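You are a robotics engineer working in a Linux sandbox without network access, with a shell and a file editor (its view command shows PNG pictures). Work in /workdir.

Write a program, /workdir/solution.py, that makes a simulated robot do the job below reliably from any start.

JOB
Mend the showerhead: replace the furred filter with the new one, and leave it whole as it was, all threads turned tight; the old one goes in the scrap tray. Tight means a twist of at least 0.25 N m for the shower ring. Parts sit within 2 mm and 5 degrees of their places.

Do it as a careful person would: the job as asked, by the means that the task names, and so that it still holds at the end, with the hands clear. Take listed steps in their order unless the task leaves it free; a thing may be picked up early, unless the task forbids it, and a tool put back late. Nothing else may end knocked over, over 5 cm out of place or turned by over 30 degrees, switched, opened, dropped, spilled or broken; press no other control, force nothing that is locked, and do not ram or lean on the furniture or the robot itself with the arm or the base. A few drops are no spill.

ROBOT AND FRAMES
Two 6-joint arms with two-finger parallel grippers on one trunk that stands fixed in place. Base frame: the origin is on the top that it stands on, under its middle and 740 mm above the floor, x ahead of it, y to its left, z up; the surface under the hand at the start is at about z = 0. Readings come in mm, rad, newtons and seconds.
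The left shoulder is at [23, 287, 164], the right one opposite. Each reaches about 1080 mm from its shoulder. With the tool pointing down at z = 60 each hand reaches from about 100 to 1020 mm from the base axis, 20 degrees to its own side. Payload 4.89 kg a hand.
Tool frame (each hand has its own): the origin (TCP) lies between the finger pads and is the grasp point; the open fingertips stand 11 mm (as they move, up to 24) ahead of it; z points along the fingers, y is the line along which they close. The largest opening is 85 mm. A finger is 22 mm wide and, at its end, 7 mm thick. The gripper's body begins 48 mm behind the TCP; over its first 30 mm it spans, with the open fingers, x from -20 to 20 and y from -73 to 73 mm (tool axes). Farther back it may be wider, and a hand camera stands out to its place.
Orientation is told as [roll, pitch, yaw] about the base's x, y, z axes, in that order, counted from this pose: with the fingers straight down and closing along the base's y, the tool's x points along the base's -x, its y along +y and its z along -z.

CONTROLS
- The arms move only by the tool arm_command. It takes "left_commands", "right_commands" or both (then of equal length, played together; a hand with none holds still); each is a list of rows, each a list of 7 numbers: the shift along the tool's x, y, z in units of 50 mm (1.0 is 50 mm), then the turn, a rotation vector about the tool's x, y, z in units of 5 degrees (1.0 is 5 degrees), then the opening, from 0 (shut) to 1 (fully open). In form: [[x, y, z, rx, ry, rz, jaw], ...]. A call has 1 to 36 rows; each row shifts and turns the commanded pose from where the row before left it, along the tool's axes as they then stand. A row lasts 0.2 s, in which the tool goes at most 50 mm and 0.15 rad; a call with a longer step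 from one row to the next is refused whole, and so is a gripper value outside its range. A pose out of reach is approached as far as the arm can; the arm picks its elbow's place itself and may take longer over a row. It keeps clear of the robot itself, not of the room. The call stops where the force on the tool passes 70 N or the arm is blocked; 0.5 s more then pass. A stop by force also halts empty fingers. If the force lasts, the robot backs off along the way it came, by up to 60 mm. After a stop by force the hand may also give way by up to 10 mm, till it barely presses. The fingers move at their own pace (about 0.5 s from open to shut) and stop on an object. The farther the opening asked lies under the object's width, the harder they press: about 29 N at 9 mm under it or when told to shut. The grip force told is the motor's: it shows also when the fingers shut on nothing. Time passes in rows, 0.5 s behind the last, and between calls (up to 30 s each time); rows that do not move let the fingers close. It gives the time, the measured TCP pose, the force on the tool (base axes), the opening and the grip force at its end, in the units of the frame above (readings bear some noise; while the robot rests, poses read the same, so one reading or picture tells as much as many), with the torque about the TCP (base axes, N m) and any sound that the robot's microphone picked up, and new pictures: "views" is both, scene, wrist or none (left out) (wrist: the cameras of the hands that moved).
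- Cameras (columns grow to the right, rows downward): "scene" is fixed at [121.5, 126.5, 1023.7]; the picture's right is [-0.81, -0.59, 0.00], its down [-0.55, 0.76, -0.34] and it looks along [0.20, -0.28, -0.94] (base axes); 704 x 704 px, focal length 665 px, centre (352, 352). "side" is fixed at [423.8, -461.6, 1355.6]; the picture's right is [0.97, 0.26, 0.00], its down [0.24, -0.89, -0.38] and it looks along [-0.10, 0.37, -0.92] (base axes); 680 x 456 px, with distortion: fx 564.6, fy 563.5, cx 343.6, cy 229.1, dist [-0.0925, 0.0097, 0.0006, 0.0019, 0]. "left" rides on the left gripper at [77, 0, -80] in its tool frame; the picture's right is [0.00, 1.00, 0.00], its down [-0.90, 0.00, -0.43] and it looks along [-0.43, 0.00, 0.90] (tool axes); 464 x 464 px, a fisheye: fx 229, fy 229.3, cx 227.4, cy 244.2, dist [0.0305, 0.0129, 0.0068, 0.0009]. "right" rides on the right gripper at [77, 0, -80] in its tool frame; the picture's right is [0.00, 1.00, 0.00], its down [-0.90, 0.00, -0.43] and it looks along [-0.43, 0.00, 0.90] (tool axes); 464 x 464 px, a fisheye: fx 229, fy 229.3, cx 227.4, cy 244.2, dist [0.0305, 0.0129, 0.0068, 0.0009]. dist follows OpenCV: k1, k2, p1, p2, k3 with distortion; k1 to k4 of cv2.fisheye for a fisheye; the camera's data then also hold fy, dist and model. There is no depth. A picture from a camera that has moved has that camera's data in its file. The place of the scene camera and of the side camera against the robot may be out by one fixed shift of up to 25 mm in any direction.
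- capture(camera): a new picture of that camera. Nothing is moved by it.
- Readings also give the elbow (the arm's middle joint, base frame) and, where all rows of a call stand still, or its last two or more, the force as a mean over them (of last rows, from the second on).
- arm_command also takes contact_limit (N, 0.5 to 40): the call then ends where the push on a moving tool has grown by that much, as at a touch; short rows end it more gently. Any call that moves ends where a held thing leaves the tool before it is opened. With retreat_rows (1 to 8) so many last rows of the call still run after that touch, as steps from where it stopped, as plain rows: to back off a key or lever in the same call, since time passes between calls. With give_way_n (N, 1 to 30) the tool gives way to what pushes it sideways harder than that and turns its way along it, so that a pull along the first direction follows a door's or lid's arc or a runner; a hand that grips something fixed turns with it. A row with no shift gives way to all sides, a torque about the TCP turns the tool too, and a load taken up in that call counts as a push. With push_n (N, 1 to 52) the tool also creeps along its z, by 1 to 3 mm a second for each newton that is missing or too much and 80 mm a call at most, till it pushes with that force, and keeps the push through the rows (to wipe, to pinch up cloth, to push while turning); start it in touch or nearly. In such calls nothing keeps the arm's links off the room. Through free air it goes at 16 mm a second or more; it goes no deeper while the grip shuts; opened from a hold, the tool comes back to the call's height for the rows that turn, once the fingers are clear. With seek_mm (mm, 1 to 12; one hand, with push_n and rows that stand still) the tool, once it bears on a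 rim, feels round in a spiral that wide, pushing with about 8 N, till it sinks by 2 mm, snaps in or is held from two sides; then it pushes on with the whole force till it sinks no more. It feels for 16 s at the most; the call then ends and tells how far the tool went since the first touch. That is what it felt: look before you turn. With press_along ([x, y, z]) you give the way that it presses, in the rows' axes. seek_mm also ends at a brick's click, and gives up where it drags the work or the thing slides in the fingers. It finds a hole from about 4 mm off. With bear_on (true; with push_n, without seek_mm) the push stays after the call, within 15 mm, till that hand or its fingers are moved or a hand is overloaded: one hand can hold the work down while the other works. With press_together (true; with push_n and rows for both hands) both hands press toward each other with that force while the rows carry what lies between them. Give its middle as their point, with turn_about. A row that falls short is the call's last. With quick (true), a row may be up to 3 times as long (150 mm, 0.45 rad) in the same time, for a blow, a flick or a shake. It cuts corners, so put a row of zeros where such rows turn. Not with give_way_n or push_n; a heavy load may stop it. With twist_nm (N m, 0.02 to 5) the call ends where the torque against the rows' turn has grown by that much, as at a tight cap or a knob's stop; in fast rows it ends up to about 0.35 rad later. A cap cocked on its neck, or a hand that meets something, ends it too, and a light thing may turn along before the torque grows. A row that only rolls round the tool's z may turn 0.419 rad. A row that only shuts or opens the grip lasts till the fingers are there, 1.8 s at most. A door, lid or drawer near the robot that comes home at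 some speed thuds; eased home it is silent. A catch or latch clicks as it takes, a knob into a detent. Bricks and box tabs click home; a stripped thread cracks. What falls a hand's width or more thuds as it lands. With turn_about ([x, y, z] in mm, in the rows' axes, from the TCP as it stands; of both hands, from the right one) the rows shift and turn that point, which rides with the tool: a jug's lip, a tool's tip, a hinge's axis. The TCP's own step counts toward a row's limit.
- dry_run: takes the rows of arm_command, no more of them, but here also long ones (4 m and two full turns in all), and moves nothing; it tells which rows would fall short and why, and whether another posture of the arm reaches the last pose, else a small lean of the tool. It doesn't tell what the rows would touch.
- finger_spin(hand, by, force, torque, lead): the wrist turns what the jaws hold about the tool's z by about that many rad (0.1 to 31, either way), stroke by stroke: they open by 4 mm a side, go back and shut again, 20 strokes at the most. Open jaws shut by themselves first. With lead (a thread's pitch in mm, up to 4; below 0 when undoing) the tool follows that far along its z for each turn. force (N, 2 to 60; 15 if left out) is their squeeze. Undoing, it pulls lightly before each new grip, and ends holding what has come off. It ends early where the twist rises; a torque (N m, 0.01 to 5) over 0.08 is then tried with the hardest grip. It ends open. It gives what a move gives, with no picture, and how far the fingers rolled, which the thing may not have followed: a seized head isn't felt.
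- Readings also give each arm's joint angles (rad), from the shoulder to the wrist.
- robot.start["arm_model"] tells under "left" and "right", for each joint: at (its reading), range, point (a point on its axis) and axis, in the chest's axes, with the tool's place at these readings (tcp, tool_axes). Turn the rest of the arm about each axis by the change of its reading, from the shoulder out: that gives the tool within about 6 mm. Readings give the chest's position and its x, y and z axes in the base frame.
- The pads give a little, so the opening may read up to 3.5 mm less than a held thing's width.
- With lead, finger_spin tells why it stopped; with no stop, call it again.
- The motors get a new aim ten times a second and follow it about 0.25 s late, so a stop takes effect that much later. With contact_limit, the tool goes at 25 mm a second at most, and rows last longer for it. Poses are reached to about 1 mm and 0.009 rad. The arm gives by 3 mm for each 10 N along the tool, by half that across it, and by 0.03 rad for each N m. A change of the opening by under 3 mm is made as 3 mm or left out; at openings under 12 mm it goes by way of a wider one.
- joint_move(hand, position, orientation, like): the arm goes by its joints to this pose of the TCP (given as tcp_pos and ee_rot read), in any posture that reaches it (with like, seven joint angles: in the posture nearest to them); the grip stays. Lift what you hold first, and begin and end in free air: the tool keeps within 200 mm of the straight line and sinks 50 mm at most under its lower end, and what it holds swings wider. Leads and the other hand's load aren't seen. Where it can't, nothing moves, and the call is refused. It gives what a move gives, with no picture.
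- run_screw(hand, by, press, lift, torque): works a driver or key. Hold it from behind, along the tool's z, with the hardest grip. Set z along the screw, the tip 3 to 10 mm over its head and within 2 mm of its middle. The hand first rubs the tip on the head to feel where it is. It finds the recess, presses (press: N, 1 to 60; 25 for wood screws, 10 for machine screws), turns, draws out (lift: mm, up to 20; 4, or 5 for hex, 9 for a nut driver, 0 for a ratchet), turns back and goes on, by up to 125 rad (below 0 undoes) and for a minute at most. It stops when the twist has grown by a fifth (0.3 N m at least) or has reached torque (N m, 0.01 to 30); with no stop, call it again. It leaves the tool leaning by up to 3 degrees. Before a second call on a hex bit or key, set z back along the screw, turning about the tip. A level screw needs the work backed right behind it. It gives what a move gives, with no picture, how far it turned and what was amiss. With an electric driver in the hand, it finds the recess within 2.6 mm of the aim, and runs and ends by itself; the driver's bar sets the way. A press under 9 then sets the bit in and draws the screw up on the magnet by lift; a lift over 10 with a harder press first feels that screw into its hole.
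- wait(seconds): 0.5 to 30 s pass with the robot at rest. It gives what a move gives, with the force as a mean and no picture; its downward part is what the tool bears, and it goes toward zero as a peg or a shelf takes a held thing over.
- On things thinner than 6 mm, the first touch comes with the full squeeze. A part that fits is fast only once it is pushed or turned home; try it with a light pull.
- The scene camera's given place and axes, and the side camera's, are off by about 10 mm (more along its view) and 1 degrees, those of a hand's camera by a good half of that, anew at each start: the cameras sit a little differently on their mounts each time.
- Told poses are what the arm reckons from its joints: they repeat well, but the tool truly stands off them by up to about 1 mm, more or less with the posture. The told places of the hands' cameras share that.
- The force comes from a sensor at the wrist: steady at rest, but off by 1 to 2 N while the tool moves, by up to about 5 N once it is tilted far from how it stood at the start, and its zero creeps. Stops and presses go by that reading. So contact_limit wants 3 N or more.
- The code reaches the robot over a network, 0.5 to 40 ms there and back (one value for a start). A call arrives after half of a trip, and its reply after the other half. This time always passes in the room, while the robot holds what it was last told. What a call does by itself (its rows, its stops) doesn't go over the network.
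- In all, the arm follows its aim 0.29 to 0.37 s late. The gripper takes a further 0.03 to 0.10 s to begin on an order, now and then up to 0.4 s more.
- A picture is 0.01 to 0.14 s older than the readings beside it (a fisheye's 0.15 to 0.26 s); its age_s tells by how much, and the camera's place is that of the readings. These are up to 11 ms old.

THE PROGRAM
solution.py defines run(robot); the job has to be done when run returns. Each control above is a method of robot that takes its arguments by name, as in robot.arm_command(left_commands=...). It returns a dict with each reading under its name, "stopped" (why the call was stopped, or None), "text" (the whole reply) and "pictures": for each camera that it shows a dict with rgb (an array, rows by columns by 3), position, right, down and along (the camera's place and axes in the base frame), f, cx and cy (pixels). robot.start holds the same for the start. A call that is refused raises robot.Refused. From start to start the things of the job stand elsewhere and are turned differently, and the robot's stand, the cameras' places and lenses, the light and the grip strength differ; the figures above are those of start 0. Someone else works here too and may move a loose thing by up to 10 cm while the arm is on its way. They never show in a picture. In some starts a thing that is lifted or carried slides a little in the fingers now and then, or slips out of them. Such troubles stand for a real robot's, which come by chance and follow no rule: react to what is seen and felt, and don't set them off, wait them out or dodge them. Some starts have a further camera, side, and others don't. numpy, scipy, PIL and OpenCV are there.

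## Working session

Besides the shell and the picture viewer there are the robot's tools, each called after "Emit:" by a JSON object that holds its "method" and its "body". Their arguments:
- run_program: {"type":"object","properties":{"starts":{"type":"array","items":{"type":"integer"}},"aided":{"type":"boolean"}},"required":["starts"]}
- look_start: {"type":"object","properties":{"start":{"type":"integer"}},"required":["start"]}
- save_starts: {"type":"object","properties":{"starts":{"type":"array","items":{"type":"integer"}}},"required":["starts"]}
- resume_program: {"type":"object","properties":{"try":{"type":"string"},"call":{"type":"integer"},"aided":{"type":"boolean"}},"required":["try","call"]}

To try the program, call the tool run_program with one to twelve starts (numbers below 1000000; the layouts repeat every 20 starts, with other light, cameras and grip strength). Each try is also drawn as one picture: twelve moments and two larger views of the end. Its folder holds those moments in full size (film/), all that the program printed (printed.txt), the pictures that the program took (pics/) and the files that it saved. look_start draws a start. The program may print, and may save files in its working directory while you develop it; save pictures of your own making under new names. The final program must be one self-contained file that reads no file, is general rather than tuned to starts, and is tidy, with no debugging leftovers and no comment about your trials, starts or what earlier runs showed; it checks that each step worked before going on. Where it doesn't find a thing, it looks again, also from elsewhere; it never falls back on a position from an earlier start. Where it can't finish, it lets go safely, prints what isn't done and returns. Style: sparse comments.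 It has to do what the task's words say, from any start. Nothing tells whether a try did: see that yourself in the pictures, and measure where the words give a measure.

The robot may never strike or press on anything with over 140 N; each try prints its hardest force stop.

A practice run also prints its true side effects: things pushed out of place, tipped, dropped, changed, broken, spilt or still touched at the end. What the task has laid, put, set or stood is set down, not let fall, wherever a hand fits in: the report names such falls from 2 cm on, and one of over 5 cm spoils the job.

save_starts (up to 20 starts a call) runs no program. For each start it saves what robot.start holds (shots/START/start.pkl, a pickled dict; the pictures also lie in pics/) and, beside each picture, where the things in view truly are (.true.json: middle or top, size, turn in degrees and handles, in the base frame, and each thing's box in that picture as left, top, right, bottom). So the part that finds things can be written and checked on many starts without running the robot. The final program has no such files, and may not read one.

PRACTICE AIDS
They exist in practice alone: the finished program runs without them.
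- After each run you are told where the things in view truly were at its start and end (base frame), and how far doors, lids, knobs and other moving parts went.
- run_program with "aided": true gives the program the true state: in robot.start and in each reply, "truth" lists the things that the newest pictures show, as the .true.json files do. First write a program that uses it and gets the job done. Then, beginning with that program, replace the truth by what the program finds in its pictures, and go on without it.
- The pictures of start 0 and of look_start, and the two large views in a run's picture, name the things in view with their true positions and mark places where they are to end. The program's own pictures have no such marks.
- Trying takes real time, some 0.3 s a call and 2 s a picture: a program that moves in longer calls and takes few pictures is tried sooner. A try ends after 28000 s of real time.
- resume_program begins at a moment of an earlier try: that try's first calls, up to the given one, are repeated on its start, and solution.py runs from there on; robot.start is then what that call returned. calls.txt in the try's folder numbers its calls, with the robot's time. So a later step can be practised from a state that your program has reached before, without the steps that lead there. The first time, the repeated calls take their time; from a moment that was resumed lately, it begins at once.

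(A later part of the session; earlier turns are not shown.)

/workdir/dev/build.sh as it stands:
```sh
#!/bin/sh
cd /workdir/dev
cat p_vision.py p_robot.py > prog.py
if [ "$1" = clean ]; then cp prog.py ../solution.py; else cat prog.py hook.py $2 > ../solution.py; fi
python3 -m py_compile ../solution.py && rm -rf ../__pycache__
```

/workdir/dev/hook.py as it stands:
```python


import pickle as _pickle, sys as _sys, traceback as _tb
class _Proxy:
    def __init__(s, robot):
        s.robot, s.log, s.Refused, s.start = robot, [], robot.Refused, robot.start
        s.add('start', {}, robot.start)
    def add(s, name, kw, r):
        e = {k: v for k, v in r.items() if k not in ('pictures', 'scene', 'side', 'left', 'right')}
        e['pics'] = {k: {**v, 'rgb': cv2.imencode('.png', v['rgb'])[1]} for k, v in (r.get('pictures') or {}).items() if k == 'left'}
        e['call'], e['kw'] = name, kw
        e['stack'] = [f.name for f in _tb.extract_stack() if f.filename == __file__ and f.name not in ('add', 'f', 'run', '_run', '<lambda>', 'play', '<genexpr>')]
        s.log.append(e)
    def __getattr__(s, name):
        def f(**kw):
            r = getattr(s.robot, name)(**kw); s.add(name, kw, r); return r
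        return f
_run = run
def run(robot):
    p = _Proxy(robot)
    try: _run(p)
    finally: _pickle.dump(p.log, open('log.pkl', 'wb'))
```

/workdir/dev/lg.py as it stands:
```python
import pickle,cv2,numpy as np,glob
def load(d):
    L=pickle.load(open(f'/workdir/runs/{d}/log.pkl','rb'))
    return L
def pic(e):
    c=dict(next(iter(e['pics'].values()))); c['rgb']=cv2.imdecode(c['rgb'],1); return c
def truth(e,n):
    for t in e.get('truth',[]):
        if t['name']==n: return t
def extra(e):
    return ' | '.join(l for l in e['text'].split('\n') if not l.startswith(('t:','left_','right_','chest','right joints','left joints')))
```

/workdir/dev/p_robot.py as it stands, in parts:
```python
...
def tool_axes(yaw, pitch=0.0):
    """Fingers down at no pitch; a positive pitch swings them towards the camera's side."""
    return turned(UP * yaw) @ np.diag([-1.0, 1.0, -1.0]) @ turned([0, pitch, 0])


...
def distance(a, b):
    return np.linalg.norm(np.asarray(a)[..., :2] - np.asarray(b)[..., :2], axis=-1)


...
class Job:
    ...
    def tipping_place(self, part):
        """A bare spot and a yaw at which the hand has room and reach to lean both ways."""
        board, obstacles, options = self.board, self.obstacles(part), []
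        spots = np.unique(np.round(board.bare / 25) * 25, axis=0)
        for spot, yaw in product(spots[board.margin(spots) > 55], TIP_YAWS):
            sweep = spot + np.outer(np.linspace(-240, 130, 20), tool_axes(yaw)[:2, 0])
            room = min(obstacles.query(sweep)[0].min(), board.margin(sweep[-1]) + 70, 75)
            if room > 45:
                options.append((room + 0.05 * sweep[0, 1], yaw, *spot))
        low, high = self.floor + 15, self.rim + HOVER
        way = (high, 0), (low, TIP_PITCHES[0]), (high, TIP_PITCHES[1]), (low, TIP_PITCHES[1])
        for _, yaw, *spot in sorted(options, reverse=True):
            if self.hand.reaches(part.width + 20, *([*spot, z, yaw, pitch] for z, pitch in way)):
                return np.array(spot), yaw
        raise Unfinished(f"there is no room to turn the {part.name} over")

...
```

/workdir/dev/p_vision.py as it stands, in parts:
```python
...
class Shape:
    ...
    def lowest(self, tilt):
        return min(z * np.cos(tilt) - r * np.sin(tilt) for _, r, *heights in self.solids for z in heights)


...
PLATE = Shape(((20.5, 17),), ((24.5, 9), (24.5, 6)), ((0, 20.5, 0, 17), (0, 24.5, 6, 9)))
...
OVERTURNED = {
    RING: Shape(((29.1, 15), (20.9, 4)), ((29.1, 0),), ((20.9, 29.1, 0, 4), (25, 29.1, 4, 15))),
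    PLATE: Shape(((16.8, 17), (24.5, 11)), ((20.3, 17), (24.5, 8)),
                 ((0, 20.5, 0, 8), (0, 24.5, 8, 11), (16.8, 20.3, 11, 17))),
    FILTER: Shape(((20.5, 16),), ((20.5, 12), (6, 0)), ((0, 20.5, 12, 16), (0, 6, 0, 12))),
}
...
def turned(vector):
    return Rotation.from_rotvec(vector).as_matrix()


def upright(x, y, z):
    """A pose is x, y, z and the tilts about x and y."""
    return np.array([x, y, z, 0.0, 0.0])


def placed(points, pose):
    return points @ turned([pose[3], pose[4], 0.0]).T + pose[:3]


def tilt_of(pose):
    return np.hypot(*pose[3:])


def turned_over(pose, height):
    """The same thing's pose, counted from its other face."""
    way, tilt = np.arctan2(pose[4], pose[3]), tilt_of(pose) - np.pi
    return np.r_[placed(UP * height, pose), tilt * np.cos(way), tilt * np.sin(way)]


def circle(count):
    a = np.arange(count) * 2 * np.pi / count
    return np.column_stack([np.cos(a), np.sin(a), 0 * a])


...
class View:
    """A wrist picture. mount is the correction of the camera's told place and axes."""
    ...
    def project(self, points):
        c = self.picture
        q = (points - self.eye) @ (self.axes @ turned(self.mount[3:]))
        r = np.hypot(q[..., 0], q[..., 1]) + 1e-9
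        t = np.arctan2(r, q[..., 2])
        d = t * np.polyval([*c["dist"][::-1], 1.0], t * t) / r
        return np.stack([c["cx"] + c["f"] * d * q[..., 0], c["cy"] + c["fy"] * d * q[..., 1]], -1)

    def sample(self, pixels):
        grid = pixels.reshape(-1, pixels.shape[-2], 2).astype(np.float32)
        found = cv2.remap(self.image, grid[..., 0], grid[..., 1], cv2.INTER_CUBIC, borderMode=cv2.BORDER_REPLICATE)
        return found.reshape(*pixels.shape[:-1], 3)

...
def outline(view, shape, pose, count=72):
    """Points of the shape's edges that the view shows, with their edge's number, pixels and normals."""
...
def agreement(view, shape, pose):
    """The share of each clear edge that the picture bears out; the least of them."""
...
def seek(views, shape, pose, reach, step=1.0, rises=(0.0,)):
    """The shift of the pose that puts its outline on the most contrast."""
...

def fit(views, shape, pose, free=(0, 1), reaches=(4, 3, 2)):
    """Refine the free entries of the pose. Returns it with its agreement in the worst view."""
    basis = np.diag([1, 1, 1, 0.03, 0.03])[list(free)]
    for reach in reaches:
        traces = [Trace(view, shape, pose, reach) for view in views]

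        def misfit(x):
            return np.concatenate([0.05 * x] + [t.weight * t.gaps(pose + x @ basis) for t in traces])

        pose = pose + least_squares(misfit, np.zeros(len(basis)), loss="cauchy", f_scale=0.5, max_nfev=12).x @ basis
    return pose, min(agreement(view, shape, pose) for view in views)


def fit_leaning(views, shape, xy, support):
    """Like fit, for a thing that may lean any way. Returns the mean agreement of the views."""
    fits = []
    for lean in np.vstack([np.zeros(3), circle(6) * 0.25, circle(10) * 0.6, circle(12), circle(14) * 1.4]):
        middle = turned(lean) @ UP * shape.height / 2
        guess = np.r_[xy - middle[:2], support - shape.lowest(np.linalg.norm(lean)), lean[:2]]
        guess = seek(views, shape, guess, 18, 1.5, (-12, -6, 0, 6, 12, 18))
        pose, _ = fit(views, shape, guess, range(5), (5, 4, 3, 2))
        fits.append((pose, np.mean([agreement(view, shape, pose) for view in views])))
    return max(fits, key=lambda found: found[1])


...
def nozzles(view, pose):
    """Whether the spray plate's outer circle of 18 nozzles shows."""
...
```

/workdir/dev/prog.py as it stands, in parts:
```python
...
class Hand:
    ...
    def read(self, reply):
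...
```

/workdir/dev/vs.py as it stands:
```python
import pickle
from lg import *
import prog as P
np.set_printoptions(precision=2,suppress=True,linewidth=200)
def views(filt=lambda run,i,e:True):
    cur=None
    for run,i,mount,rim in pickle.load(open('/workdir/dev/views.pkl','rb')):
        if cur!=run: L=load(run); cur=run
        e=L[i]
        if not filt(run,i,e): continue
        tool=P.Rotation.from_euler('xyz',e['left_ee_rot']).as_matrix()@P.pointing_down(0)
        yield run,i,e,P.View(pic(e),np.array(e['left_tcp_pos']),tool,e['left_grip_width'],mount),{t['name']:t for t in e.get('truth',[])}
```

Emit:
{"method": "run_program", "body": {"starts": [62,108,112,63], "aided": true}}

```text
start 62: the program ran to its end; ended at 950 s after 438 calls; force stops 0; side effects: none; picture: runs/027_start62/film.png
truly, at the start (base frame, mm): filter middle [234.0, -257.0, 21.0], turned 60.0 degrees; spray plate middle [300.0, -80.0, 55.0], turned -90.0 degrees; shower ring middle [300.0, -80.0, 50.0], turned -90.0 degrees; scrap top [380.0, 190.0, 16.0], turned -90.0 degrees; showerhead leaflet middle [638.0, -30.0, 133.0], turned -89.0 degrees; scrap tray middle [380.0, 190.0, 23.0], turned -90.0 degrees; blue work board middle [350.0, -50.0, 16.0], turned -90.0 degrees; showerhead middle [300.0, -4.0, 32.0], turned -90.0 degrees
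truly, at the end (base frame, mm): filter middle [299.0, -80.0, 43.0], turned 57.0 degrees; spray plate middle [299.0, -80.0, 55.0], turned 122.0 degrees; shower ring middle [299.0, -80.0, 50.0], turned -44.0 degrees; furred filter middle [382.0, 190.0, 25.0], turned -90.0 degrees; scrap top [380.0, 190.0, 16.0], turned -90.0 degrees; showerhead middle [300.0, -3.0, 32.0], turned -90.0 degrees; blue work board middle [350.0, -50.0, 16.0], turned -90.0 degrees; scrap tray middle [380.0, 190.0, 23.0], turned -90.0 degrees; showerhead leaflet middle [638.0, -30.0, 133.0], turned -89.0 degrees
truly, parts that move: letter box door of flat 7 turns from 0 (shut) to 88 (open) degrees: 0 at the start, 0 to 0 on the way, 0 at the end; letter flap of flat 7 turns from 0 (shut) to 80 (open) degrees: -0 at the start, -0 to -0 on the way, -0 at the end
DROP shower az-19 o43 (84, 20, 180)
Trying again: x.
  tip [425. -75.] -1.6 1
  right 179 -> 180
  tip [425. -75.] -1.6 1
  right 179 -> 0
DROP new az-111 o43 (48, 29, 29)
Trying again: x.
  right 29 -> 0
DROP spray az45 o21 (76, 21, 180)
Trying again: x.
  tip [425. -75.] -1.6 11
  right 180 -> 180
  tip [425. -75.] -1.6 11
  right 180 -> 0
The showerhead is mended.

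start 108: the program ran to its end; ended at 209 s after 102 calls; force stops 0; side effects: none; picture: runs/027_start108/film.png
truly, at the start (base frame, mm): filter middle [182.0, -72.0, 21.0], turned -57.0 degrees; spray plate middle [250.0, -80.0, 55.0], turned -90.0 degrees; shower ring middle [250.0, -80.0, 50.0], turned -90.0 degrees; scrap top [330.0, 190.0, 16.0], turned -90.0 degrees; showerhead leaflet middle [596.0, -129.0, 133.0], turned -89.0 degrees; scrap tray middle [330.0, 190.0, 23.0], turned -90.0 degrees
truly, at the end (base frame, mm): filter middle [182.0, -72.0, 21.0], turned -57.0 degrees; spray plate middle [264.0, -152.0, 21.0], turned 108.0 degrees; shower ring middle [314.0, -182.0, 20.0], turned 9.0 degrees; furred filter middle [249.0, -79.0, 43.0], turned -90.0 degrees; scrap top [330.0, 190.0, 16.0], turned -90.0 degrees; showerhead middle [249.0, -3.0, 32.0], turned -90.0 degrees; blue work board middle [300.0, -50.0, 16.0], turned -90.0 degrees; showerhead leaflet middle [596.0, -129.0, 133.0], turned -89.0 degrees; scrap tray middle [330.0, 190.0, 23.0], turned -90.0 degrees
DROP spray az-78 o34 (75, 21, 180)
Trying again: x.
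Stopped: there is no room to turn the spray plate over. Not done: take the spray plate out, scrap the furred filter, fit the new filter, fit the spray plate, screw the ring on tight, slide the head back to its place.

start 112: the program ran to its end; ended at 427 s after 156 calls; force stops 0; side effects: none; picture: runs/027_start112/film.png
truly, at the start (base frame, mm): filter middle [85.0, -137.0, 19.0], turned -96.0 degrees; spray plate middle [200.0, -30.0, 55.0], turned -90.0 degrees; shower ring middle [200.0, -30.0, 50.0], turned -90.0 degrees; scrap top [280.0, 240.0, 16.0], turned -90.0 degrees; showerhead leaflet middle [541.0, -12.0, 133.0], turned -91.0 degrees; scrap tray middle [280.0, 240.0, 23.0], turned -90.0 degrees
truly, at the end (base frame, mm): filter middle [75.0, -133.0, 15.0], turned -105.0 degrees; spray plate middle [199.0, -30.0, 55.0], turned -90.0 degrees; shower ring middle [76.0, -133.0, 16.0], turned 12.0 degrees; scrap top [280.0, 240.0, 16.0], turned -90.0 degrees; showerhead middle [199.0, 47.0, 32.0], turned -90.0 degrees; blue work board middle [250.0, 0.0, 16.0], turned -90.0 degrees; scrap tray middle [280.0, 240.0, 23.0], turned -90.0 degrees; showerhead leaflet middle [541.0, -12.0, 133.0], turned -91.0 degrees
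DROP shower az-64 o22 (161, 16, 163)
Trying again: x.
Stopped: the shower ring wasn't found. Not done: take the ring off, take the spray plate out, scrap the furred filter, fit the new filter, fit the spray plate, screw the ring on tight, slide the head back to its place.

start 63: the program ran to its end; ended at 1150 s after 478 calls; force stops 0; side effects: none; picture: runs/027_start63/film.png
truly, at the start (base frame, mm): filter middle [209.0, -208.0, 21.0], turned -89.0 degrees; spray plate middle [300.0, -80.0, 55.0], turned -90.0 degrees; shower ring middle [300.0, -80.0, 50.0], turned -90.0 degrees; scrap top [380.0, 190.0, 16.0], turned -90.0 degrees; showerhead leaflet middle [629.0, -25.0, 133.0], turned -89.0 degrees; scrap tray middle [380.0, 190.0, 23.0], turned -90.0 degrees; blue work board middle [350.0, -50.0, 16.0], turned -90.0 degrees; showerhead middle [300.0, -4.0, 32.0], turned -90.0 degrees
truly, at the end (base frame, mm): filter middle [300.0, -80.0, 43.0], turned -81.0 degrees; spray plate middle [330.0, -20.0, 31.0], turned -127.0 degrees; shower ring middle [330.0, -202.0, 20.0], turned 10.0 degrees; furred filter middle [382.0, 190.0, 25.0], turned -90.0 degrees; scrap top [380.0, 190.0, 16.0], turned -90.0 degrees; blue work board middle [350.0, -50.0, 16.0], turned -90.0 degrees; showerhead middle [299.0, -3.0, 32.0], turned -90.0 degrees; showerhead leaflet middle [629.0, -25.0, 133.0], turned -89.0 degrees; letter box door of flat 7 middle [262.0, -646.0, 267.0], turned to 0.0 degrees (shut 0.0, open 88.0); letter flap of flat 7 middle [262.0, -646.0, 300.0], turned to -0.0 degrees (shut 0.0, open 80.0); letter box door of flat 5 middle [262.0, -646.0, 392.0], turned to 0.0 degrees (shut 0.0, open 88.0)
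truly, parts that move: letter box door of flat 7 turns from 0 (shut) to 88 (open) degrees: 0 at the start, 0 to 0 on the way, 0 at the end; letter flap of flat 7 turns from 0 (shut) to 80 (open) degrees: -0 at the start, -0 to -0 on the way, -0 at the end; letter box door of flat 5 turns from 0 (shut) to 88 (open) degrees: 0 at the start, 0 to 0 on the way, 0 at the end
DROP spray az-75 o25 (3, 60, 18)
Trying again: x.
  right 18 -> 0
DROP spray az63 o42 (67, 31, 39)
Trying again: x.
Stopped: the spray plate wasn't found. Not done: fit the spray plate, screw the ring on tight, slide the head back to its place.
```

```bash
cd /workdir/dev; python3 - <<'E'
from lg import *
import prog as P
L=load('027_start108')
for i,e in enumerate(L):
    if e['call']=='dry_run' and 'tipping_place' in e['stack']: print(i,e['text'][28:200].split('(',1)[1][:70])
L=load('027_start63')
for i,e in enumerate(L):
    if i>330 and e.get('pics'): print(i,'>'.join(e['stack'][-4:-1]),np.round(e['left_tcp_pos']),round(e['left_ee_rot'][2],1),end=' | ')
E
cat pics.py
```

```text
77 row 26: the arm would meet the robot's body; short by 7.0 mm and 0.192
78 row 25: the arm would meet the robot's body; short by 5.0 mm and 0.122
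79 row 25: the arm would meet the robot's body; short by 2.0 mm and 0.07 
80 row 25: the arm would meet the robot's body; short by 7.0 mm and 0.192
81 row 26: joint 3 at its end (1 is at the shoulder); short by 9.0 mm and
82 row 25: joint 3 at its end (1 is at the shoulder); short by 6.0 mm and
83 row 25: the arm is stretched; short by 5.0 mm and 0.14 rad; no clear p
84 row 26: the arm would meet the robot's body; short by 9.0 mm and 0.244
85 row 26: the arm would meet the robot's body; short by 3.0 mm and 0.087
86 row 26: the arm would meet the robot's body; short by 2.0 mm and 0.052
87 row 26: the arm would meet the robot's body; short by 10.0 mm and 0.26
88 row 27: the arm would meet the robot's body; short by 7.0 mm and 0.192
89 row 25: the arm would meet the robot's body; short by 8.0 mm and 0.244
90 row 25: the arm would meet the robot's body; short by 2.0 mm and 0.07 
91 row 26: the arm would meet the robot's body; short by 4.0 mm and 0.122
92 row 27: the arm would meet the robot's body; short by 3.0 mm and 0.07 
93 row 24: the arm would meet the robot's body; short by 5.0 mm and 0.122
94 row 27: the arm would meet the robot's body; short by 8.0 mm and 0.209
95 row 27: the arm would meet the other arm; short by 6.0 mm and 0.157 ra
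96 row 25: the arm would meet the robot's body; short by 7.0 mm and 0.192
97 row 26: the arm would meet the robot's body; short by 4.0 mm and 0.105
98 row 26: the arm would meet the robot's body; short by 5.0 mm and 0.14 
99 row 26: the arm would meet the robot's body; short by 8.0 mm and 0.227
100 row 25: the arm would meet the robot's body; short by 10.0 mm and 0.26
101 row 28: the arm would meet the robot's body; short by 7.0 mm and 0.035
331 sightings>study>hover [300. -81. 106.] 0.0 | 334 sightings>study>hover [300. -80. 106.] -1.6 | 337 sightings>study>hover [300. -81. 106.] -3.1 | 340 sightings>glance>hover [ 284. -124.  106.] 1.0 | 343 sightings>study>hover [ 285. -123.  106.] 1.6 | 346 sightings>study>hover [ 284. -123.  106.] 0.0 | 349 sightings>study>hover [ 285. -124.  104.] -1.6 | 353 sightings>study>hover [ 285. -124.  105.] 3.1 | 356 sightings>glance>hover [293. -20. 105.] -1.1 | 359 sightings>study>hover [293. -20. 105.] 1.6 | 362 sightings>study>hover [292. -19. 104.] 0.0 | 365 sightings>study>hover [293. -20. 106.] -1.6 | 368 sightings>study>hover [292. -20. 105.] -3.1 | 371 sightings>glance>hover [331. -21. 104.] 1.0 | 374 sightings>study>hover [331. -22. 106.] 1.6 | 377 sightings>study>hover [332. -22. 104.] -0.0 | 381 sightings>study>hover [332. -22. 105.] -1.6 | 384 sightings>study>hover [331. -22. 105.] -3.1 | 387 sightings>glance>hover [302.  60. 105.] 1.0 | 390 sightings>study>hover [302.  59. 105.] 1.6 | 393 sightings>study>hover [301.  60. 105.] -0.0 | 396 sightings>study>hover [301.  60. 106.] -1.6 | 399 sightings>study>hover [301.  60. 105.] -3.1 | 401 locate>sightings>overview [400.   1. 331.] 0.0 | 404 sightings>glance>hover [299. -81. 105.] 0.0 | 407 sightings>study>hover [299. -80. 105.] 1.6 | 410 sightings>study>hover [299. -79. 105.] 0.0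 | 413 sightings>study>hover [300. -80. 105.] -1.6 | 416 sightings>study>hover [300. -80. 105.] 3.1 | 419 sightings>glance>hover [295. -20. 105.] -1.0 | 422 sightings>study>hover [295. -20. 105.] 1.6 | 425 sightings>study>hover [295. -20. 105.] 0.0 | 428 sightings>study>hover [295. -20. 105.] -1.6 | 431 sightings>study>hover [295. -20. 105.] 3.1 | 434 sightings>glance>hover [333. -21. 105.] 1.0 | 437 sightings>study>hover [334. -22. 105.] 1.6 | 440 sightings>study>hover [334. -21. 106.] 0.0 | 443 sightings>study>hover [334. -21. 105.] -1.6 | 446 sightings>study>hover [334. -21. 105.] -3.1 | 449 sightings>glance>hover [302.  57. 105.] 1.0 | 452 sightings>study>hover [302.  59. 106.] 1.6 | 455 sightings>study>hover [302.  59. 105.] -0.0 | 458 sightings>study>hover [302.  58. 106.] -1.6 | 461 sightings>study>hover [302.  58. 105.] -3.1 | 464 sightings>glance>hover [ 336. -233.  107.] -1.1 | 467 sightings>study>hover [ 337. -233.  105.] 1.6 | 470 sightings>study>hover [ 337. -233.  104.] 0.0 | 474 sightings>study>hover [ 337. -233.  105.] -1.6 | 477 sightings>study>hover [ 337. -233.  105.] -3.1 | import sys
from lg import *
from PIL import Image
L=load(sys.argv[1]); ims=[]
for i in map(int,sys.argv[2:]):
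    im=pic(L[i])['rgb'].copy(); cv2.putText(im,f"{i} {L[i]['stack'][-2]}",(5,20),0,0.6,(255,255,0),2); ims.append(im)
c=min(3,len(ims)); ims+=[ims[0]*0]*(-len(ims)%c)
Image.fromarray(np.vstack([np.hstack(ims[i:i+c]) for i in range(0,len(ims),c)])).save('/tmp/a.png')
```

```bash
cd /workdir/dev; python3 pics.py 027_start63 374 377 381 384; cat > t30.py <<'E'
import sys,prog as P
from lg import *
np.set_printoptions(precision=2,suppress=True,linewidth=200)
def V(L,i):
    e=L[i]; tool=P.Rotation.from_euler('xyz',e['left_ee_rot']).as_matrix()@P.tool_axes(0)
    return P.View(pic(e),np.array(e['left_tcp_pos']),tool,e['left_grip_width'],L[0]['mount'])
if __name__=='__main__':
    L=load('027_start63'); vs=[V(L,i) for i in (374,377,381,384)]
    print(truth(L[374],'spray plate'))
    p,q=P.fit_leaning(vs,P.PLATE,np.array([331,-21.]),12); print(p,q,[round(P.agreement(v,P.PLATE,p),2) for v in vs],[P.nozzles(v,p) for v in vs])
E
python3 t30.py
```

```text
{'name': 'spray plate', 'centre': [330.0, -20.0, 31.0], 'size': [49.0, 49.0, 18.0], 'yaw': -127.0, 'tilt': 39, 'foot_top_z': [3.0, 60.0]}
[324.36 -11.87  28.85  -0.34  -1.36] 0.5721187656989736 [np.float64(0.64), np.float64(0.51), np.float64(0.57), np.float64(0.57)] [np.False_, np.False_, np.False_, np.False_]
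```

View /tmp/a.png

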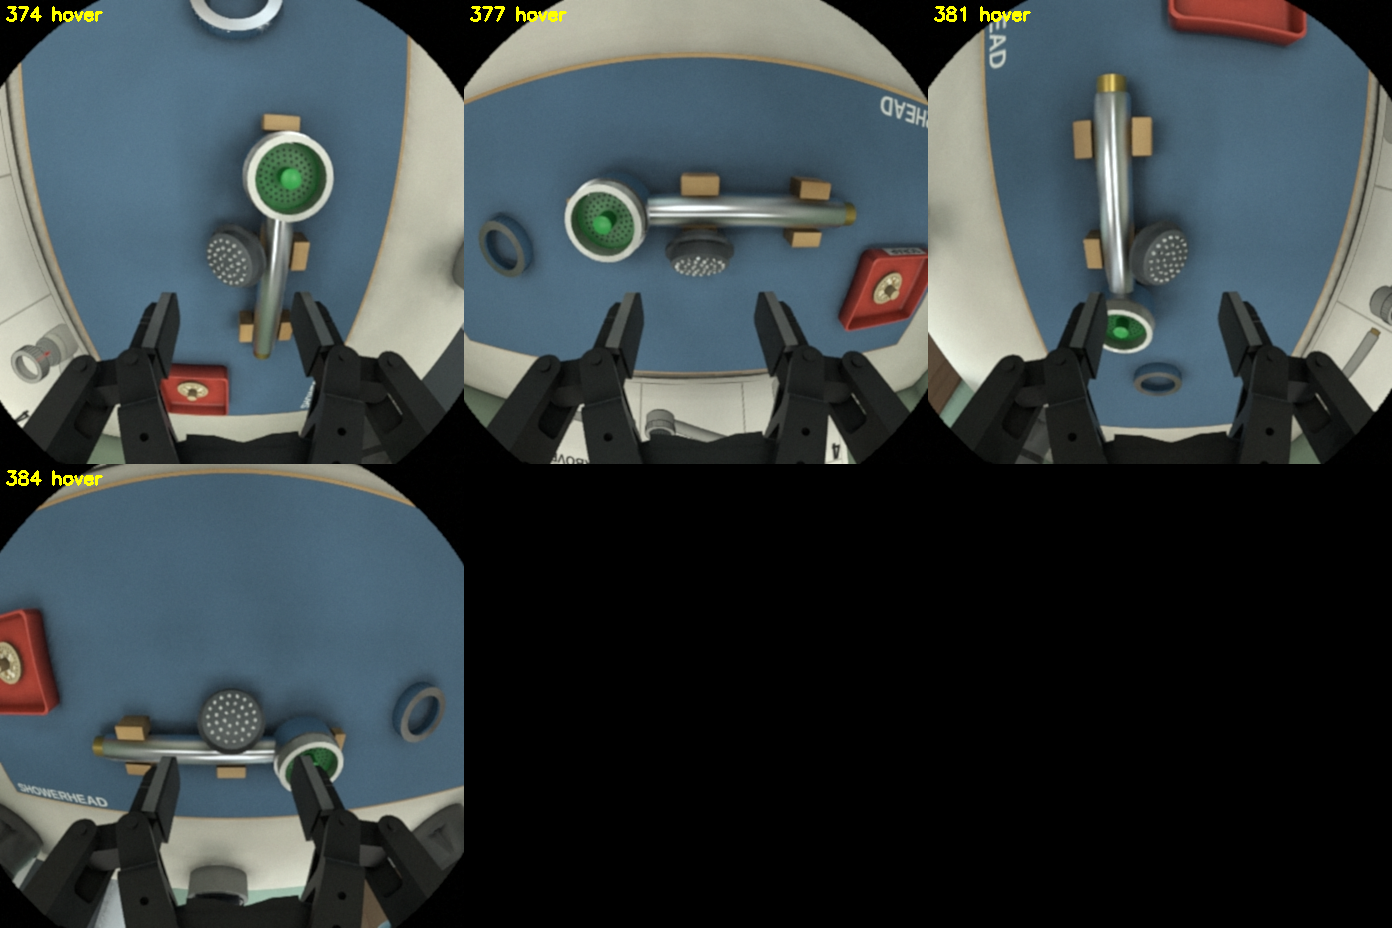

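```bash
cd /workdir/dev; cat od.py; cat > t31.py <<'E'
from t30 import *
def allfits(views, shape, xy, support):
    fits = []
    for lean in np.vstack([np.zeros(3), P.circle(6) * 0.25, P.circle(10) * 0.6, P.circle(12), P.circle(14) * 1.4]):
        middle = P.turned(lean) @ P.UP * shape.height / 2
        guess = np.r_[xy - middle[:2], support - shape.lowest(np.linalg.norm(lean)), lean[:2]]
        guess = P.seek(views, shape, guess, 18, 1.5, (-12, -6, 0, 6, 12, 18))
        pose, _ = P.fit(views, shape, guess, range(5), (5, 4, 3, 2))
        fits.append((pose, np.mean([P.agreement(view, shape, pose) for view in views])))
    return sorted(fits,key=lambda f:-f[1])
if __name__=='__main__':
    L=load('027_start63'); vs=[V(L,i) for i in (374,377,381,384)]
    for p,q in allfits(vs,P.PLATE,np.array([331,-21.]),12)[:14]: print(p,round(q,2),[int(P.nozzles(v,p)) for v in vs])
E
python3 t31.py
```

```text
"""odd-pose dataset from runs 024"""
import glob,os,pickle,numpy as np,cv2
from lg import *
from scipy.spatial.transform import Rotation
NAMES=('shower ring','spray plate','furred filter','filter')
def view(P,e,mount):
    tool=Rotation.from_euler('xyz',e['left_ee_rot']).as_matrix()@P.pointing_down(0.)
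    return P.View(pic(e),np.array(e['left_tcp_pos']),tool,e['left_grip_width'],mount)
def cases(pat='024_start*'):
    out=[]
    for d in sorted(glob.glob('/workdir/runs/'+pat)):
        r=os.path.basename(d); L=load(r); k=-1
        first=next(e for e in L if e.get('pics') and 'survey' in e['stack'])
        for e in L:
            if not e.get('pics') or 'shots' not in e['stack']: continue
            if 'overview' in e['stack']:
                k+=1; t=truth(e,NAMES[k])
                out.append(dict(run=r,k=k,mount=L[0]['mount'],head=L[0]['head'],first=first,over=e,hov=[],t=t,all={n:truth(e,n) for n in NAMES}))
            else: out[-1]['hov'].append(e)
    return out
if __name__=='__main__':
    C=cases(); pickle.dump(C,open('odd.pkl','wb'))
    for i,c in enumerate(C): print(i,c['run'][9:],NAMES[c['k']],c['t'] and (c['t']['centre'],c['t']['tilt']),len(c['hov']))
[324.36 -11.87  28.85  -0.34  -1.36] 0.57 [0, 0, 0, 0]
[325.1  -21.06  23.49  -0.49  -0.3 ] 0.52 [0, 0, 0, 0]
[326.14 -16.11  29.06   1.25  -0.64] 0.52 [0, 0, 0, 0]
[321.21 -28.82  23.91  -1.25   0.6 ] 0.52 [0, 0, 0, 0]
[324.47 -17.37  21.94   0.6    0.01] 0.51 [0, 0, 0, 0]
[316.29 -26.05  18.36  -0.46   0.85] 0.51 [0, 0, 0, 0]
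[326.84 -13.22  34.29   0.86  -1.07] 0.51 [0, 0, 0, 0]
[324.99 -20.29  23.96   0.17  -0.48] 0.5 [0, 0, 0, 0]
[325.01 -21.5   22.35  -0.14  -0.22] 0.5 [0, 0, 0, 0]
[323.63  -7.22  16.91   0.85  -0.49] 0.5 [0, 0, 0, 0]
[324.95 -20.15  23.8    0.16   0.05] 0.5 [0, 0, 0, 0]
[325.25 -21.69  21.91  -0.2   -0.02] 0.5 [0, 0, 0, 0]
[324.88 -19.97  23.15   0.47   0.34] 0.49 [0, 0, 0, 0]
[329.17 -30.01  29.42  -1.26  -0.59] 0.49 [0, 0, 0, 0]
```

```bash
cd /workdir/dev; cat > t32.py <<'E'
from t30 import *
L=load('027_start63'); vs=[V(L,i) for i in (374,377,381,384)]
for lean in ([0,.68],[.1,.68],[-.1,.68],[0,.6]):
    g=np.r_[np.array([330,-20,31.])-P.turned([*lean,0])@P.UP*9,lean]
    p,_=P.fit(vs,P.PLATE,g,range(5),(3,2,2)); print(g,p,[round(P.agreement(v,P.PLATE,p),2) for v in vs],[int(P.nozzles(v,p)) for v in vs])
    g=np.r_[331-P.turned([*lean,0])[0,2]*8.5,-21,12-P.PLATE.lowest(.6),lean]; s=P.seek(vs,P.PLATE,g,18,1.5,(-12,-6,0,6,12,18)); print('  seek',g,s,P.fit(vs,P.PLATE,s,range(5),(5,4,3,2)))
from PIL import Image
ims=[]
for v in vs:
    im=cv2.resize(v.picture['rgb'],None,fx=5,fy=5,interpolation=cv2.INTER_CUBIC); _,n,px,_=P.outline(v,P.PLATE,p)
    for q in px: cv2.circle(im,tuple(int(x) for x in (q+.4)*5),1,(255,0,0),-1)
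    c=(px.mean(0)*5).astype(int); ims.append(im[c[1]-200:c[1]+200,c[0]-200:c[0]+200])
Image.fromarray(np.hstack(ims)).save('/tmp/a.png')
E
python3 t32.py
```

```text
[324.34 -20.    24.     0.     0.68] [324.79 -20.38  24.73   0.     0.68] [np.float64(0.75), np.float64(0.72), np.float64(0.83), np.float64(0.92)] [1, 0, 1, 1]
  seek [325.66 -21.    23.58   0.     0.68] [307.66 -24.    11.58   0.     0.68] (array([306.39, -24.28,  10.61,   0.  ,   0.79]), np.float64(0.3952846956898361))
[324.35 -19.17  24.04   0.1    0.68] [324.83 -20.41  24.75   0.     0.68] [np.float64(0.75), np.float64(0.72), np.float64(0.83), np.float64(0.91)] [1, 0, 1, 1]
  seek [325.66 -21.    23.58   0.1    0.68] [309.16 -24.    11.58   0.1    0.68] (array([309.3 , -23.3 ,  11.39,   0.1 ,   0.69]), np.float64(0.3832912238462127))
[324.35 -20.83  24.04  -0.1    0.68] [324.75 -20.4   24.74   0.     0.68] [np.float64(0.75), np.float64(0.72), np.float64(0.82), np.float64(0.92)] [1, 0, 1, 1]
  seek [325.66 -21.    23.58  -0.1    0.68] [315.16 -22.5   11.58  -0.1    0.68] (array([315.01, -22.44,  11.74,  -0.06,   0.65]), np.float64(0.5135461280275957))
[324.92 -20.    23.57   0.     0.6 ] [324.94 -20.43  24.79   0.     0.67] [np.float64(0.76), np.float64(0.7), np.float64(0.83), np.float64(0.92)] [1, 0, 1, 1]
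  seek [326.2  -21.    23.58   0.     0.6 ] [308.2  -24.    11.58   0.     0.6 ] (array([307.54, -24.12,  10.58,  -0.  ,   0.63]), np.float64(0.4247470702030397))
```

View /tmp/a.png

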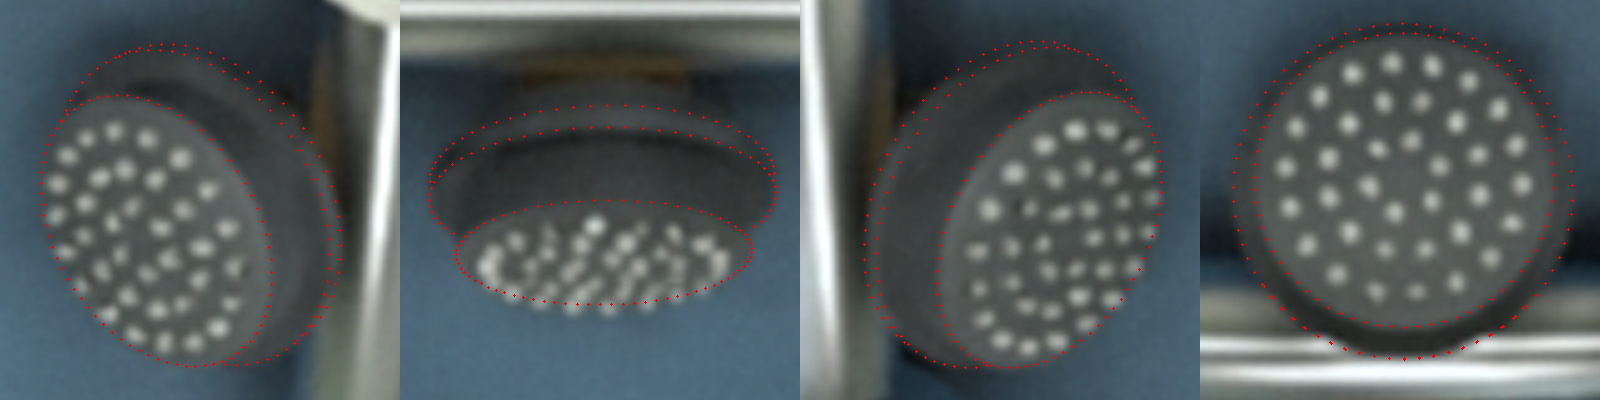

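```bash
cd /workdir/dev; nproc; cat > t33.py <<'E'
"""fit_leaning on odd poses with seek variants"""
import sys,time,prog as P
from od import *
from t30 import V
from multiprocessing import Pool
P.pointing_down=P.tool_axes
MODE=sys.argv[1]
def seek(views, shape, pose, reach, step=1.0, rises=(0.0,)):
    line = np.arange(-reach, reach + 0.01, step)
    shifts = np.stack(np.meshgrid(line, line, rises), -1).reshape(-1, 3)
    score = np.zeros(len(shifts))
    for view in views:
        points, _, _, normals = P.outline(view, shape, pose, 40)
        if len(points):
            pixels = view.project(P.placed(points, pose) + shifts[:, None])
            across, along = (np.linalg.norm(view.sample(pixels + d) - view.sample(pixels - d), axis=2) for d in (normals*step, normals[:,::-1]*[step,-step]))
            score += {'t':lambda:np.sqrt(across)-np.sqrt(along),'h':lambda:np.sqrt(across)-.7*np.sqrt(along),'c':lambda:np.sqrt(np.minimum(across,1.5))-np.sqrt(np.minimum(along,1.5))*.7}[MODE]().mean(1)
    return pose + [*shifts[score.argmax()], 0, 0]
if MODE!='o': P.seek=seek
C=[c for c in pickle.load(open('odd.pkl','rb')) if c['hov'] and 8<c['t']['tilt'] and c['k']==1 or c['hov'] and 8<c['t']['tilt']<170]
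L=load('027_start63'); C.append(dict(k=1,mount=L[0]['mount'],head=L[0]['head'],hov=[L[i] for i in (374,377,381,384)],t=truth(L[374],'spray plate')))
SH=(P.RING,P.PLATE,P.FILTER,P.FILTER)
def one(c):
    vs=[view(P,e,c['mount']) for e in c['hov']]; t=c['t']; sh=SH[c['k']]; over=t['tilt']>90
    xy=np.array(t['centre'][:2])+[5,-6]; sup=c['head'][2]-(6 if P.distance(xy,c['head'])<26 else 40)
    p,q=P.fit_leaning(vs,P.OVERTURNED[sh] if over else sh,xy,sup)
    if over: p=P.turned_over(p,sh.height)
    err=np.linalg.norm(P.placed(P.UP*(7.5 if c['k']==0 else 9),p)-t['centre'])
    return f"k{c['k']} t{t['tilt']}:{np.degrees(P.tilt_of(p)):.0f} e{err:.1f} q{q:.2f}"
t0=time.time(); print(MODE,' | '.join(Pool(2).map(one,C,1)),time.time()-t0)
E
export OMP_NUM_THREADS=1; python3 t33.py o; python3 t33.py t
```

```text
2
o k1 t147:147 e0.9 q0.73 | k0 t47:47 e0.4 q0.80 | k1 t180:179 e1.4 q0.78 | k2 t140:141 e1.1 q0.77 | k1 t180:180 e0.2 q0.84 | k3 t46:46 e0.3 q0.85 | k1 t37:38 e0.9 q0.79 | k2 t140:141 e1.2 q0.85 | k3 t140:141 e0.4 q0.80 | k1 t28:28 e0.6 q0.76 | k0 t56:57 e0.8 q0.78 | k1 t180:180 e0.6 q0.86 | k2 t140:147 e2.2 q0.77 | k3 t140:140 e0.7 q0.84 | k1 t168:168 e0.6 q0.73 | k3 t54:54 e0.6 q0.70 | k0 t20:20 e0.5 q0.87 | k1 t180:170 e3.1 q0.50 | k2 t140:141 e0.1 q0.74 | k0 t32:32 e1.2 q0.79 | k1 t18:18 e0.3 q0.75 | k1 t171:171 e0.8 q0.69 | k2 t140:148 e2.4 q0.80 | k3 t44:44 e1.2 q0.84 | k0 t59:59 e0.8 q0.75 | k1 t37:37 e1.2 q0.73 | k2 t52:52 e1.4 q0.79 | k1 t39:16 e3.1 q0.56 125.22117400169373
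t k1 t147:147 e0.9 q0.73 | k0 t47:54 e3.7 q0.40 | k1 t180:179 e1.4 q0.78 | k2 t140:141 e1.1 q0.77 | k1 t180:180 e0.2 q0.84 | k3 t46:46 e0.3 q0.85 | k1 t37:38 e0.8 q0.78 | k2 t140:141 e1.2 q0.85 | k3 t140:141 e0.4 q0.80 | k1 t28:28 e0.6 q0.76 | k0 t56:57 e0.8 q0.78 | k1 t180:180 e0.6 q0.86 | k2 t140:147 e2.2 q0.77 | k3 t140:140 e0.7 q0.84 | k1 t168:168 e0.6 q0.73 | k3 t54:54 e0.6 q0.70 | k0 t20:20 e0.5 q0.87 | k1 t180:180 e0.3 q0.77 | k2 t140:147 e1.6 q0.83 | k0 t32:32 e1.2 q0.80 | k1 t18:18 e0.3 q0.75 | k1 t171:172 e0.8 q0.69 | k2 t140:148 e2.4 q0.80 | k3 t44:44 e1.2 q0.84 | k0 t59:59 e0.8 q0.75 | k1 t37:37 e1.2 q0.73 | k2 t52:52 e1.4 q0.79 | k1 t39:39 e1.0 q0.80 192.24682545661926
```

```bash
cd /workdir/dev; export OMP_NUM_THREADS=1; python3 t33.py h | tr '|' '\n' | awk '{printf "%s %s %s |",$(NF-2),$(NF-1),$NF}'; echo; python3 t33.py c | tr '|' '\n' | awk '{printf "%s %s %s |",$(NF-2),$(NF-1),$NF}'
```

```text
t147:147 e0.9 q0.73 |t47:54 e3.7 q0.40 |t180:179 e1.4 q0.78 |t140:141 e1.1 q0.77 |t180:180 e0.2 q0.84 |t46:46 e0.3 q0.85 |t37:38 e0.9 q0.79 |t140:141 e1.2 q0.85 |t140:141 e0.4 q0.80 |t28:28 e0.6 q0.76 |t56:57 e0.8 q0.78 |t180:180 e0.6 q0.86 |t140:147 e2.2 q0.77 |t140:140 e0.7 q0.84 |t168:168 e0.6 q0.73 |t54:54 e0.6 q0.70 |t20:20 e0.5 q0.87 |t180:180 e0.3 q0.77 |t140:147 e1.6 q0.82 |t32:32 e1.2 q0.80 |t18:18 e0.3 q0.75 |t171:171 e0.8 q0.69 |t140:148 e2.4 q0.80 |t44:44 e1.2 q0.84 |t59:59 e0.8 q0.75 |t37:37 e1.2 q0.73 |t52:52 e1.4 q0.79 |e1.0 q0.80 191.946457862854 |
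t147:147 e0.9 q0.72 |t47:47 e0.4 q0.80 |t180:179 e1.4 q0.78 |t140:141 e1.1 q0.77 |t180:180 e0.2 q0.84 |t46:46 e0.3 q0.85 |t37:38 e0.8 q0.78 |t140:141 e1.2 q0.85 |t140:141 e0.4 q0.80 |t28:28 e0.6 q0.76 |t56:57 e0.8 q0.78 |t180:180 e0.6 q0.86 |t140:147 e2.0 q0.79 |t140:140 e0.7 q0.84 |t168:168 e0.6 q0.74 |t54:54 e0.6 q0.70 |t20:20 e0.5 q0.87 |t180:180 e0.3 q0.77 |t140:147 e1.6 q0.83 |t32:32 e1.3 q0.79 |t18:18 e0.3 q0.75 |t171:171 e0.8 q0.69 |t140:147 e2.3 q0.80 |t44:44 e1.2 q0.84 |t59:59 e0.8 q0.75 |t37:37 e1.2 q0.73 |t52:52 e1.4 q0.79 |e1.0 q0.80 186.0386610031128 |
```

```bash
cd /workdir/dev; cp prog.py prog_old.py; python3 - <<'E'
s=open('p_vision.py').read()
a=s.index('def seek'); b=s.index('def fit(views')
s=s[:a]+'''def seek(views, shape, pose, reach, step=1.0, rises=(0.0,)):
    """The shift of the pose that gives the most contrast across its outline, and the least along it."""
    line = np.arange(-reach, reach + 0.01, step)
    shifts = np.stack(np.meshgrid(line, line, rises), -1).reshape(-1, 3)
    score = np.zeros(len(shifts))
    for view in views:
        points, _, _, normals = outline(view, shape, pose, 40)
        if len(points):
            pixels = view.project(placed(points, pose) + shifts[:, None])
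            for way, weight in ((normals * step, 1.0), (normals[:, ::-1] * [step, -step], -0.7)):
                contrast = np.linalg.norm(view.sample(pixels + way) - view.sample(pixels - way), axis=2)
                score += weight * np.sqrt(np.minimum(contrast, 1.5)).mean(1)
    return pose + [*shifts[score.argmax()], 0, 0]


'''+s[b:]
s=s.replace('''    for lean in np.vstack([np.zeros(3), circle(6) * 0.25, circle(10) * 0.6, circle(12), circle(14) * 1.4]):''','''    for lean in np.vstack([circle(1 + round(12 * np.sqrt(tilt))) * tilt for tilt in (0, 0.25, 0.5, 0.8, 1.05, 1.4)]):''')
open('p_vision.py','w').write(s)
E
./build.sh dev k3.py; cat > t34.py <<'E'
"""old vs new seek on ordinary views"""
import pickle,collections,prog as P,prog_old as O
from lg import *
rng=np.random.default_rng(0); R=collections.defaultdict(list); cur=None
for run,i,mount,rim in pickle.load(open('views.pkl','rb')):
    if cur!=run: L=load(run); cur=run
    e=L[i]; T={t['name']:t for t in e.get('truth',[])}; tcp=np.array(e['left_tcp_pos']); st=e['stack']
    if 'overview' in st or 'measure_head' in st: continue
    tool=P.Rotation.from_euler('xyz',e['left_ee_rot']).as_matrix()@P.tool_axes(0); v=P.View(pic(e),tcp,tool,e['left_grip_width'],mount)
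    jobs=[]
    if 'hover' in st:
        for n,sh in(('shower ring','RING'),('spray plate','PLATE'),('filter','FILTER'),('furred filter','FILTER')):
            t=T.get(n)
            if t and t['centre'][2]<22 and t['tilt']<3 and P.distance(t['centre'],tcp)<20: jobs.append((n,sh,t['centre'],rim-40,18))
    if 'showerhead' in T and ('hover' in st or 'insert' in st):
        h=np.array(T['showerhead']['centre'])+[0,-76.5,0]
        if P.distance(h,tcp)<80:
            on={n for n in('shower ring','spray plate') if n in T and P.distance(T[n]['centre'],h)<4 and T[n]['centre'][2]<58}
            k={0:('OPEN_HEAD',0),1:('PLATE',-6),2:('WHOLE_HEAD',0)}[len(on)]
            for reach in(4,14): jobs.append((f'head{reach}',k[0],h,rim+k[1],reach))
    for n,sh,c,z,reach in jobs:
        g=P.upright(*(np.array(c[:2])+rng.uniform(-.6,.6,2)*reach),z); out=[]
        for M in(O,P):
            S=getattr(M,sh); p,q=M.fit([v],S,M.seek([v],S,g,reach)); out+=[P.distance(p,c),q]
        R[n,sh].append(out)
for k,a in R.items():
    a=np.array(a); print(k,len(a),'bad old',(a[:,0]>2.5).sum(),'new',(a[:,2]>2.5).sum(),'minq',a[:,1].min().round(2),a[:,3].min().round(2))
E
export OMP_NUM_THREADS=1; python3 t34.py; head -30 t19.py
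```

```text
('head4', 'WHOLE_HEAD') 46 bad old 0 new 0 minq 0.21 0.21
('head14', 'WHOLE_HEAD') 46 bad old 0 new 0 minq 0.21 0.2
('head4', 'PLATE') 57 bad old 0 new 0 minq 0.37 0.37
('head14', 'PLATE') 57 bad old 0 new 0 minq 0.4 0.4
('head4', 'OPEN_HEAD') 89 bad old 0 new 0 minq 0.64 0.64
('head14', 'OPEN_HEAD') 89 bad old 0 new 0 minq 0.64 0.64
('filter', 'FILTER') 38 bad old 0 new 0 minq 0.61 0.61
('spray plate', 'PLATE') 24 bad old 0 new 0 minq 0.53 0.53
('shower ring', 'RING') 22 bad old 0 new 0 minq 0.78 0.79
('furred filter', 'FILTER') 9 bad old 0 new 0 minq 0.62 0.62
import pickle,sys,time,cv2,numpy as np
import prog as P
from scipy.spatial.transform import Rotation
from multiprocessing import Pool
np.set_printoptions(precision=2,suppress=True,linewidth=200)
C=pickle.load(open('calviews.pkl','rb'))
def mkviews(es,mount,true=None,err=None):
    out=[]
    for e in es:
        c=dict(e['pics']['left']); c['rgb']=cv2.imdecode(c['rgb'],1)
        if err is not None:
            A=np.column_stack([c['right'],c['down'],c['along']]); eye=c['position']+A@true[:3]; A=A@P.turned(true[3:])@P.turned(-err[3:])
            c['position']=eye-A@err[:3]; c['right'],c['down'],c['along']=A.T
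        tool=Rotation.from_euler('xyz',e['left_ee_rot']).as_matrix()@P.pointing_down(0.)
        out.append(P.View(c,np.array(e['left_tcp_pos']),tool,e['left_grip_width'],mount))
    return out
def cal(es,true=None,err=None,xy=None):
    m=np.zeros(6); v=mkviews(es,m,true,err)
    h,q0=P.fit_head(v[0],P.upright(*(es[0]['left_tcp_pos'][:2] if xy is None else xy),52.)); z=h[2]; h[2]=52
    h,q=P.calibrate(v,h)
    return m,h,q,q0,z
def one(r):
    es,t=C[r]; t0=time.time(); m,h,q,q0,z=cal(es)
    s=f"{r} mount {m[:3]} {m[3:]*100} head err {h[:2]-np.array(t[:2])+[0,76]} q {q:.2f} q0 {q0:.2f} z {z:.0f} {time.time()-t0:.1f}s"
    rng=np.random.default_rng(len(r)+int(r.split('start')[1]))
    for k in range(int(sys.argv[1])):
        err=np.r_[rng.normal(size=3)*[6,6,11],rng.normal(size=3)*0.015]
        m2,h2,q2,q02,z2=cal(es,m,err)
        bad=np.abs(h2[:2]-h[:2]).max()>0.3 or np.abs(m2[:3]-err[:3]).max()>1.5 or q2<0.5
        s+=f"\n     BAD {err[:3]} {err[3:]*100} -> {m2[:3]} {h2[:2]-h[:2]} q {q2:.2f} q0 {q02:.2f} z {z2:.0f}" if bad else ' ok'
```

```bash
cd /workdir/dev; sed -i 's/P.pointing_down/P.tool_axes/' t19.py od.py vs.py; export OMP_NUM_THREADS=1; python3 - <<'E'
from lg import *
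import prog as P
L=load('027_start108'); e0=[e for e in L if 'left_tcp_pos' in e][-3]
for i,e in enumerate(L):
    if 'left_tcp_pos' in e: last=e
    if e['call']=='dry_run' and 'tipping_place' in e['stack']:
        p=np.array(last['left_tcp_pos']); T=P.Rotation.from_euler('xyz',last['left_ee_rot']).as_matrix()@P.tool_axes(0)
        for r in np.array(e['kw']['left_commands'])[:9]: p=p+T@r[:3]*50; T=T@P.turned(np.radians(r[3:6]*5))
        print(p[:2].round(),np.arctan2(-T[0,1],T[1,1]).round(1),e['text'][28:200].split('(',1)[1][:36],end=' | ')
E
echo; timeout 500 python3 t19.py 2 | grep -c ok; timeout 1 true
```

```text
[ 350. -300.] -2.4 row 26: the arm would meet the robot | [ 325. -325.] -2.4 row 25: the arm would meet the robot | [ 350. -325.] -2.4 row 25: the arm would meet the robot | [ 300. -325.] -2.4 row 25: the arm would meet the robot | [ 375. -300.] -2.1 row 26: joint 3 at its end (1 is at  | [ 375. -325.] -2.1 row 25: joint 3 at its end (1 is at  | [ 350. -325.] -2.1 row 25: the arm is stretched; short  | [ 325. -300.] -2.4 row 26: the arm would meet the robot | [ 375. -275.] -2.1 row 26: the arm would meet the robot | [ 350. -275.] -2.4 row 26: the arm would meet the robot | [ 350. -300.] -2.1 row 26: the arm would meet the robot | [ 375. -250.] -2.1 row 27: the arm would meet the robot | [ 275. -325.] -2.4 row 25: the arm would meet the robot | [ 300. -300.] -2.4 row 25: the arm would meet the robot | [ 325. -275.] -2.4 row 26: the arm would meet the robot | [ 375. -250.] -2.4 row 27: the arm would meet the robot | [ 225. -325.] -1.6 row 24: the arm would meet the robot | [ 375. -275.] -2.4 row 27: the arm would meet the robot | [ 350. -250.] -2.4 row 27: the arm would meet the other | [ 325. -325.] -2.1 row 25: the arm would meet the robot | [ 375. -300.]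 -2.4 row 26: the arm would meet the robot | [ 350. -275.] -2.1 row 26: the arm would meet the robot | [ 375. -325.] -2.4 row 26: the arm would meet the robot | [ 225. -300.] -1.6 row 25: the arm would meet the robot | [ 375. -225.] -2.1 row 28: the arm would meet the robot | 
25
```

```bash
cd /workdir/dev; sed -i 's/spots\[board.margin(spots) > 55\]/spots[board.margin(spots) > 40]/; s/if room > 45:/if room > 40:/' p_robot.py; sed -i 's/^SEED, DROPS = .*/SEED, DROPS = 0, 3/' k3.py; ./build.sh dev k3.py; export OMP_NUM_THREADS=1; timeout 550 python3 t19.py 3 > /tmp/t19.txt; wc -l /tmp/t19.txt; grep -c BAD /tmp/t19.txt; grep BAD /tmp/t19.txt | head
```

```text
25 /tmp/t19.txt
0
```

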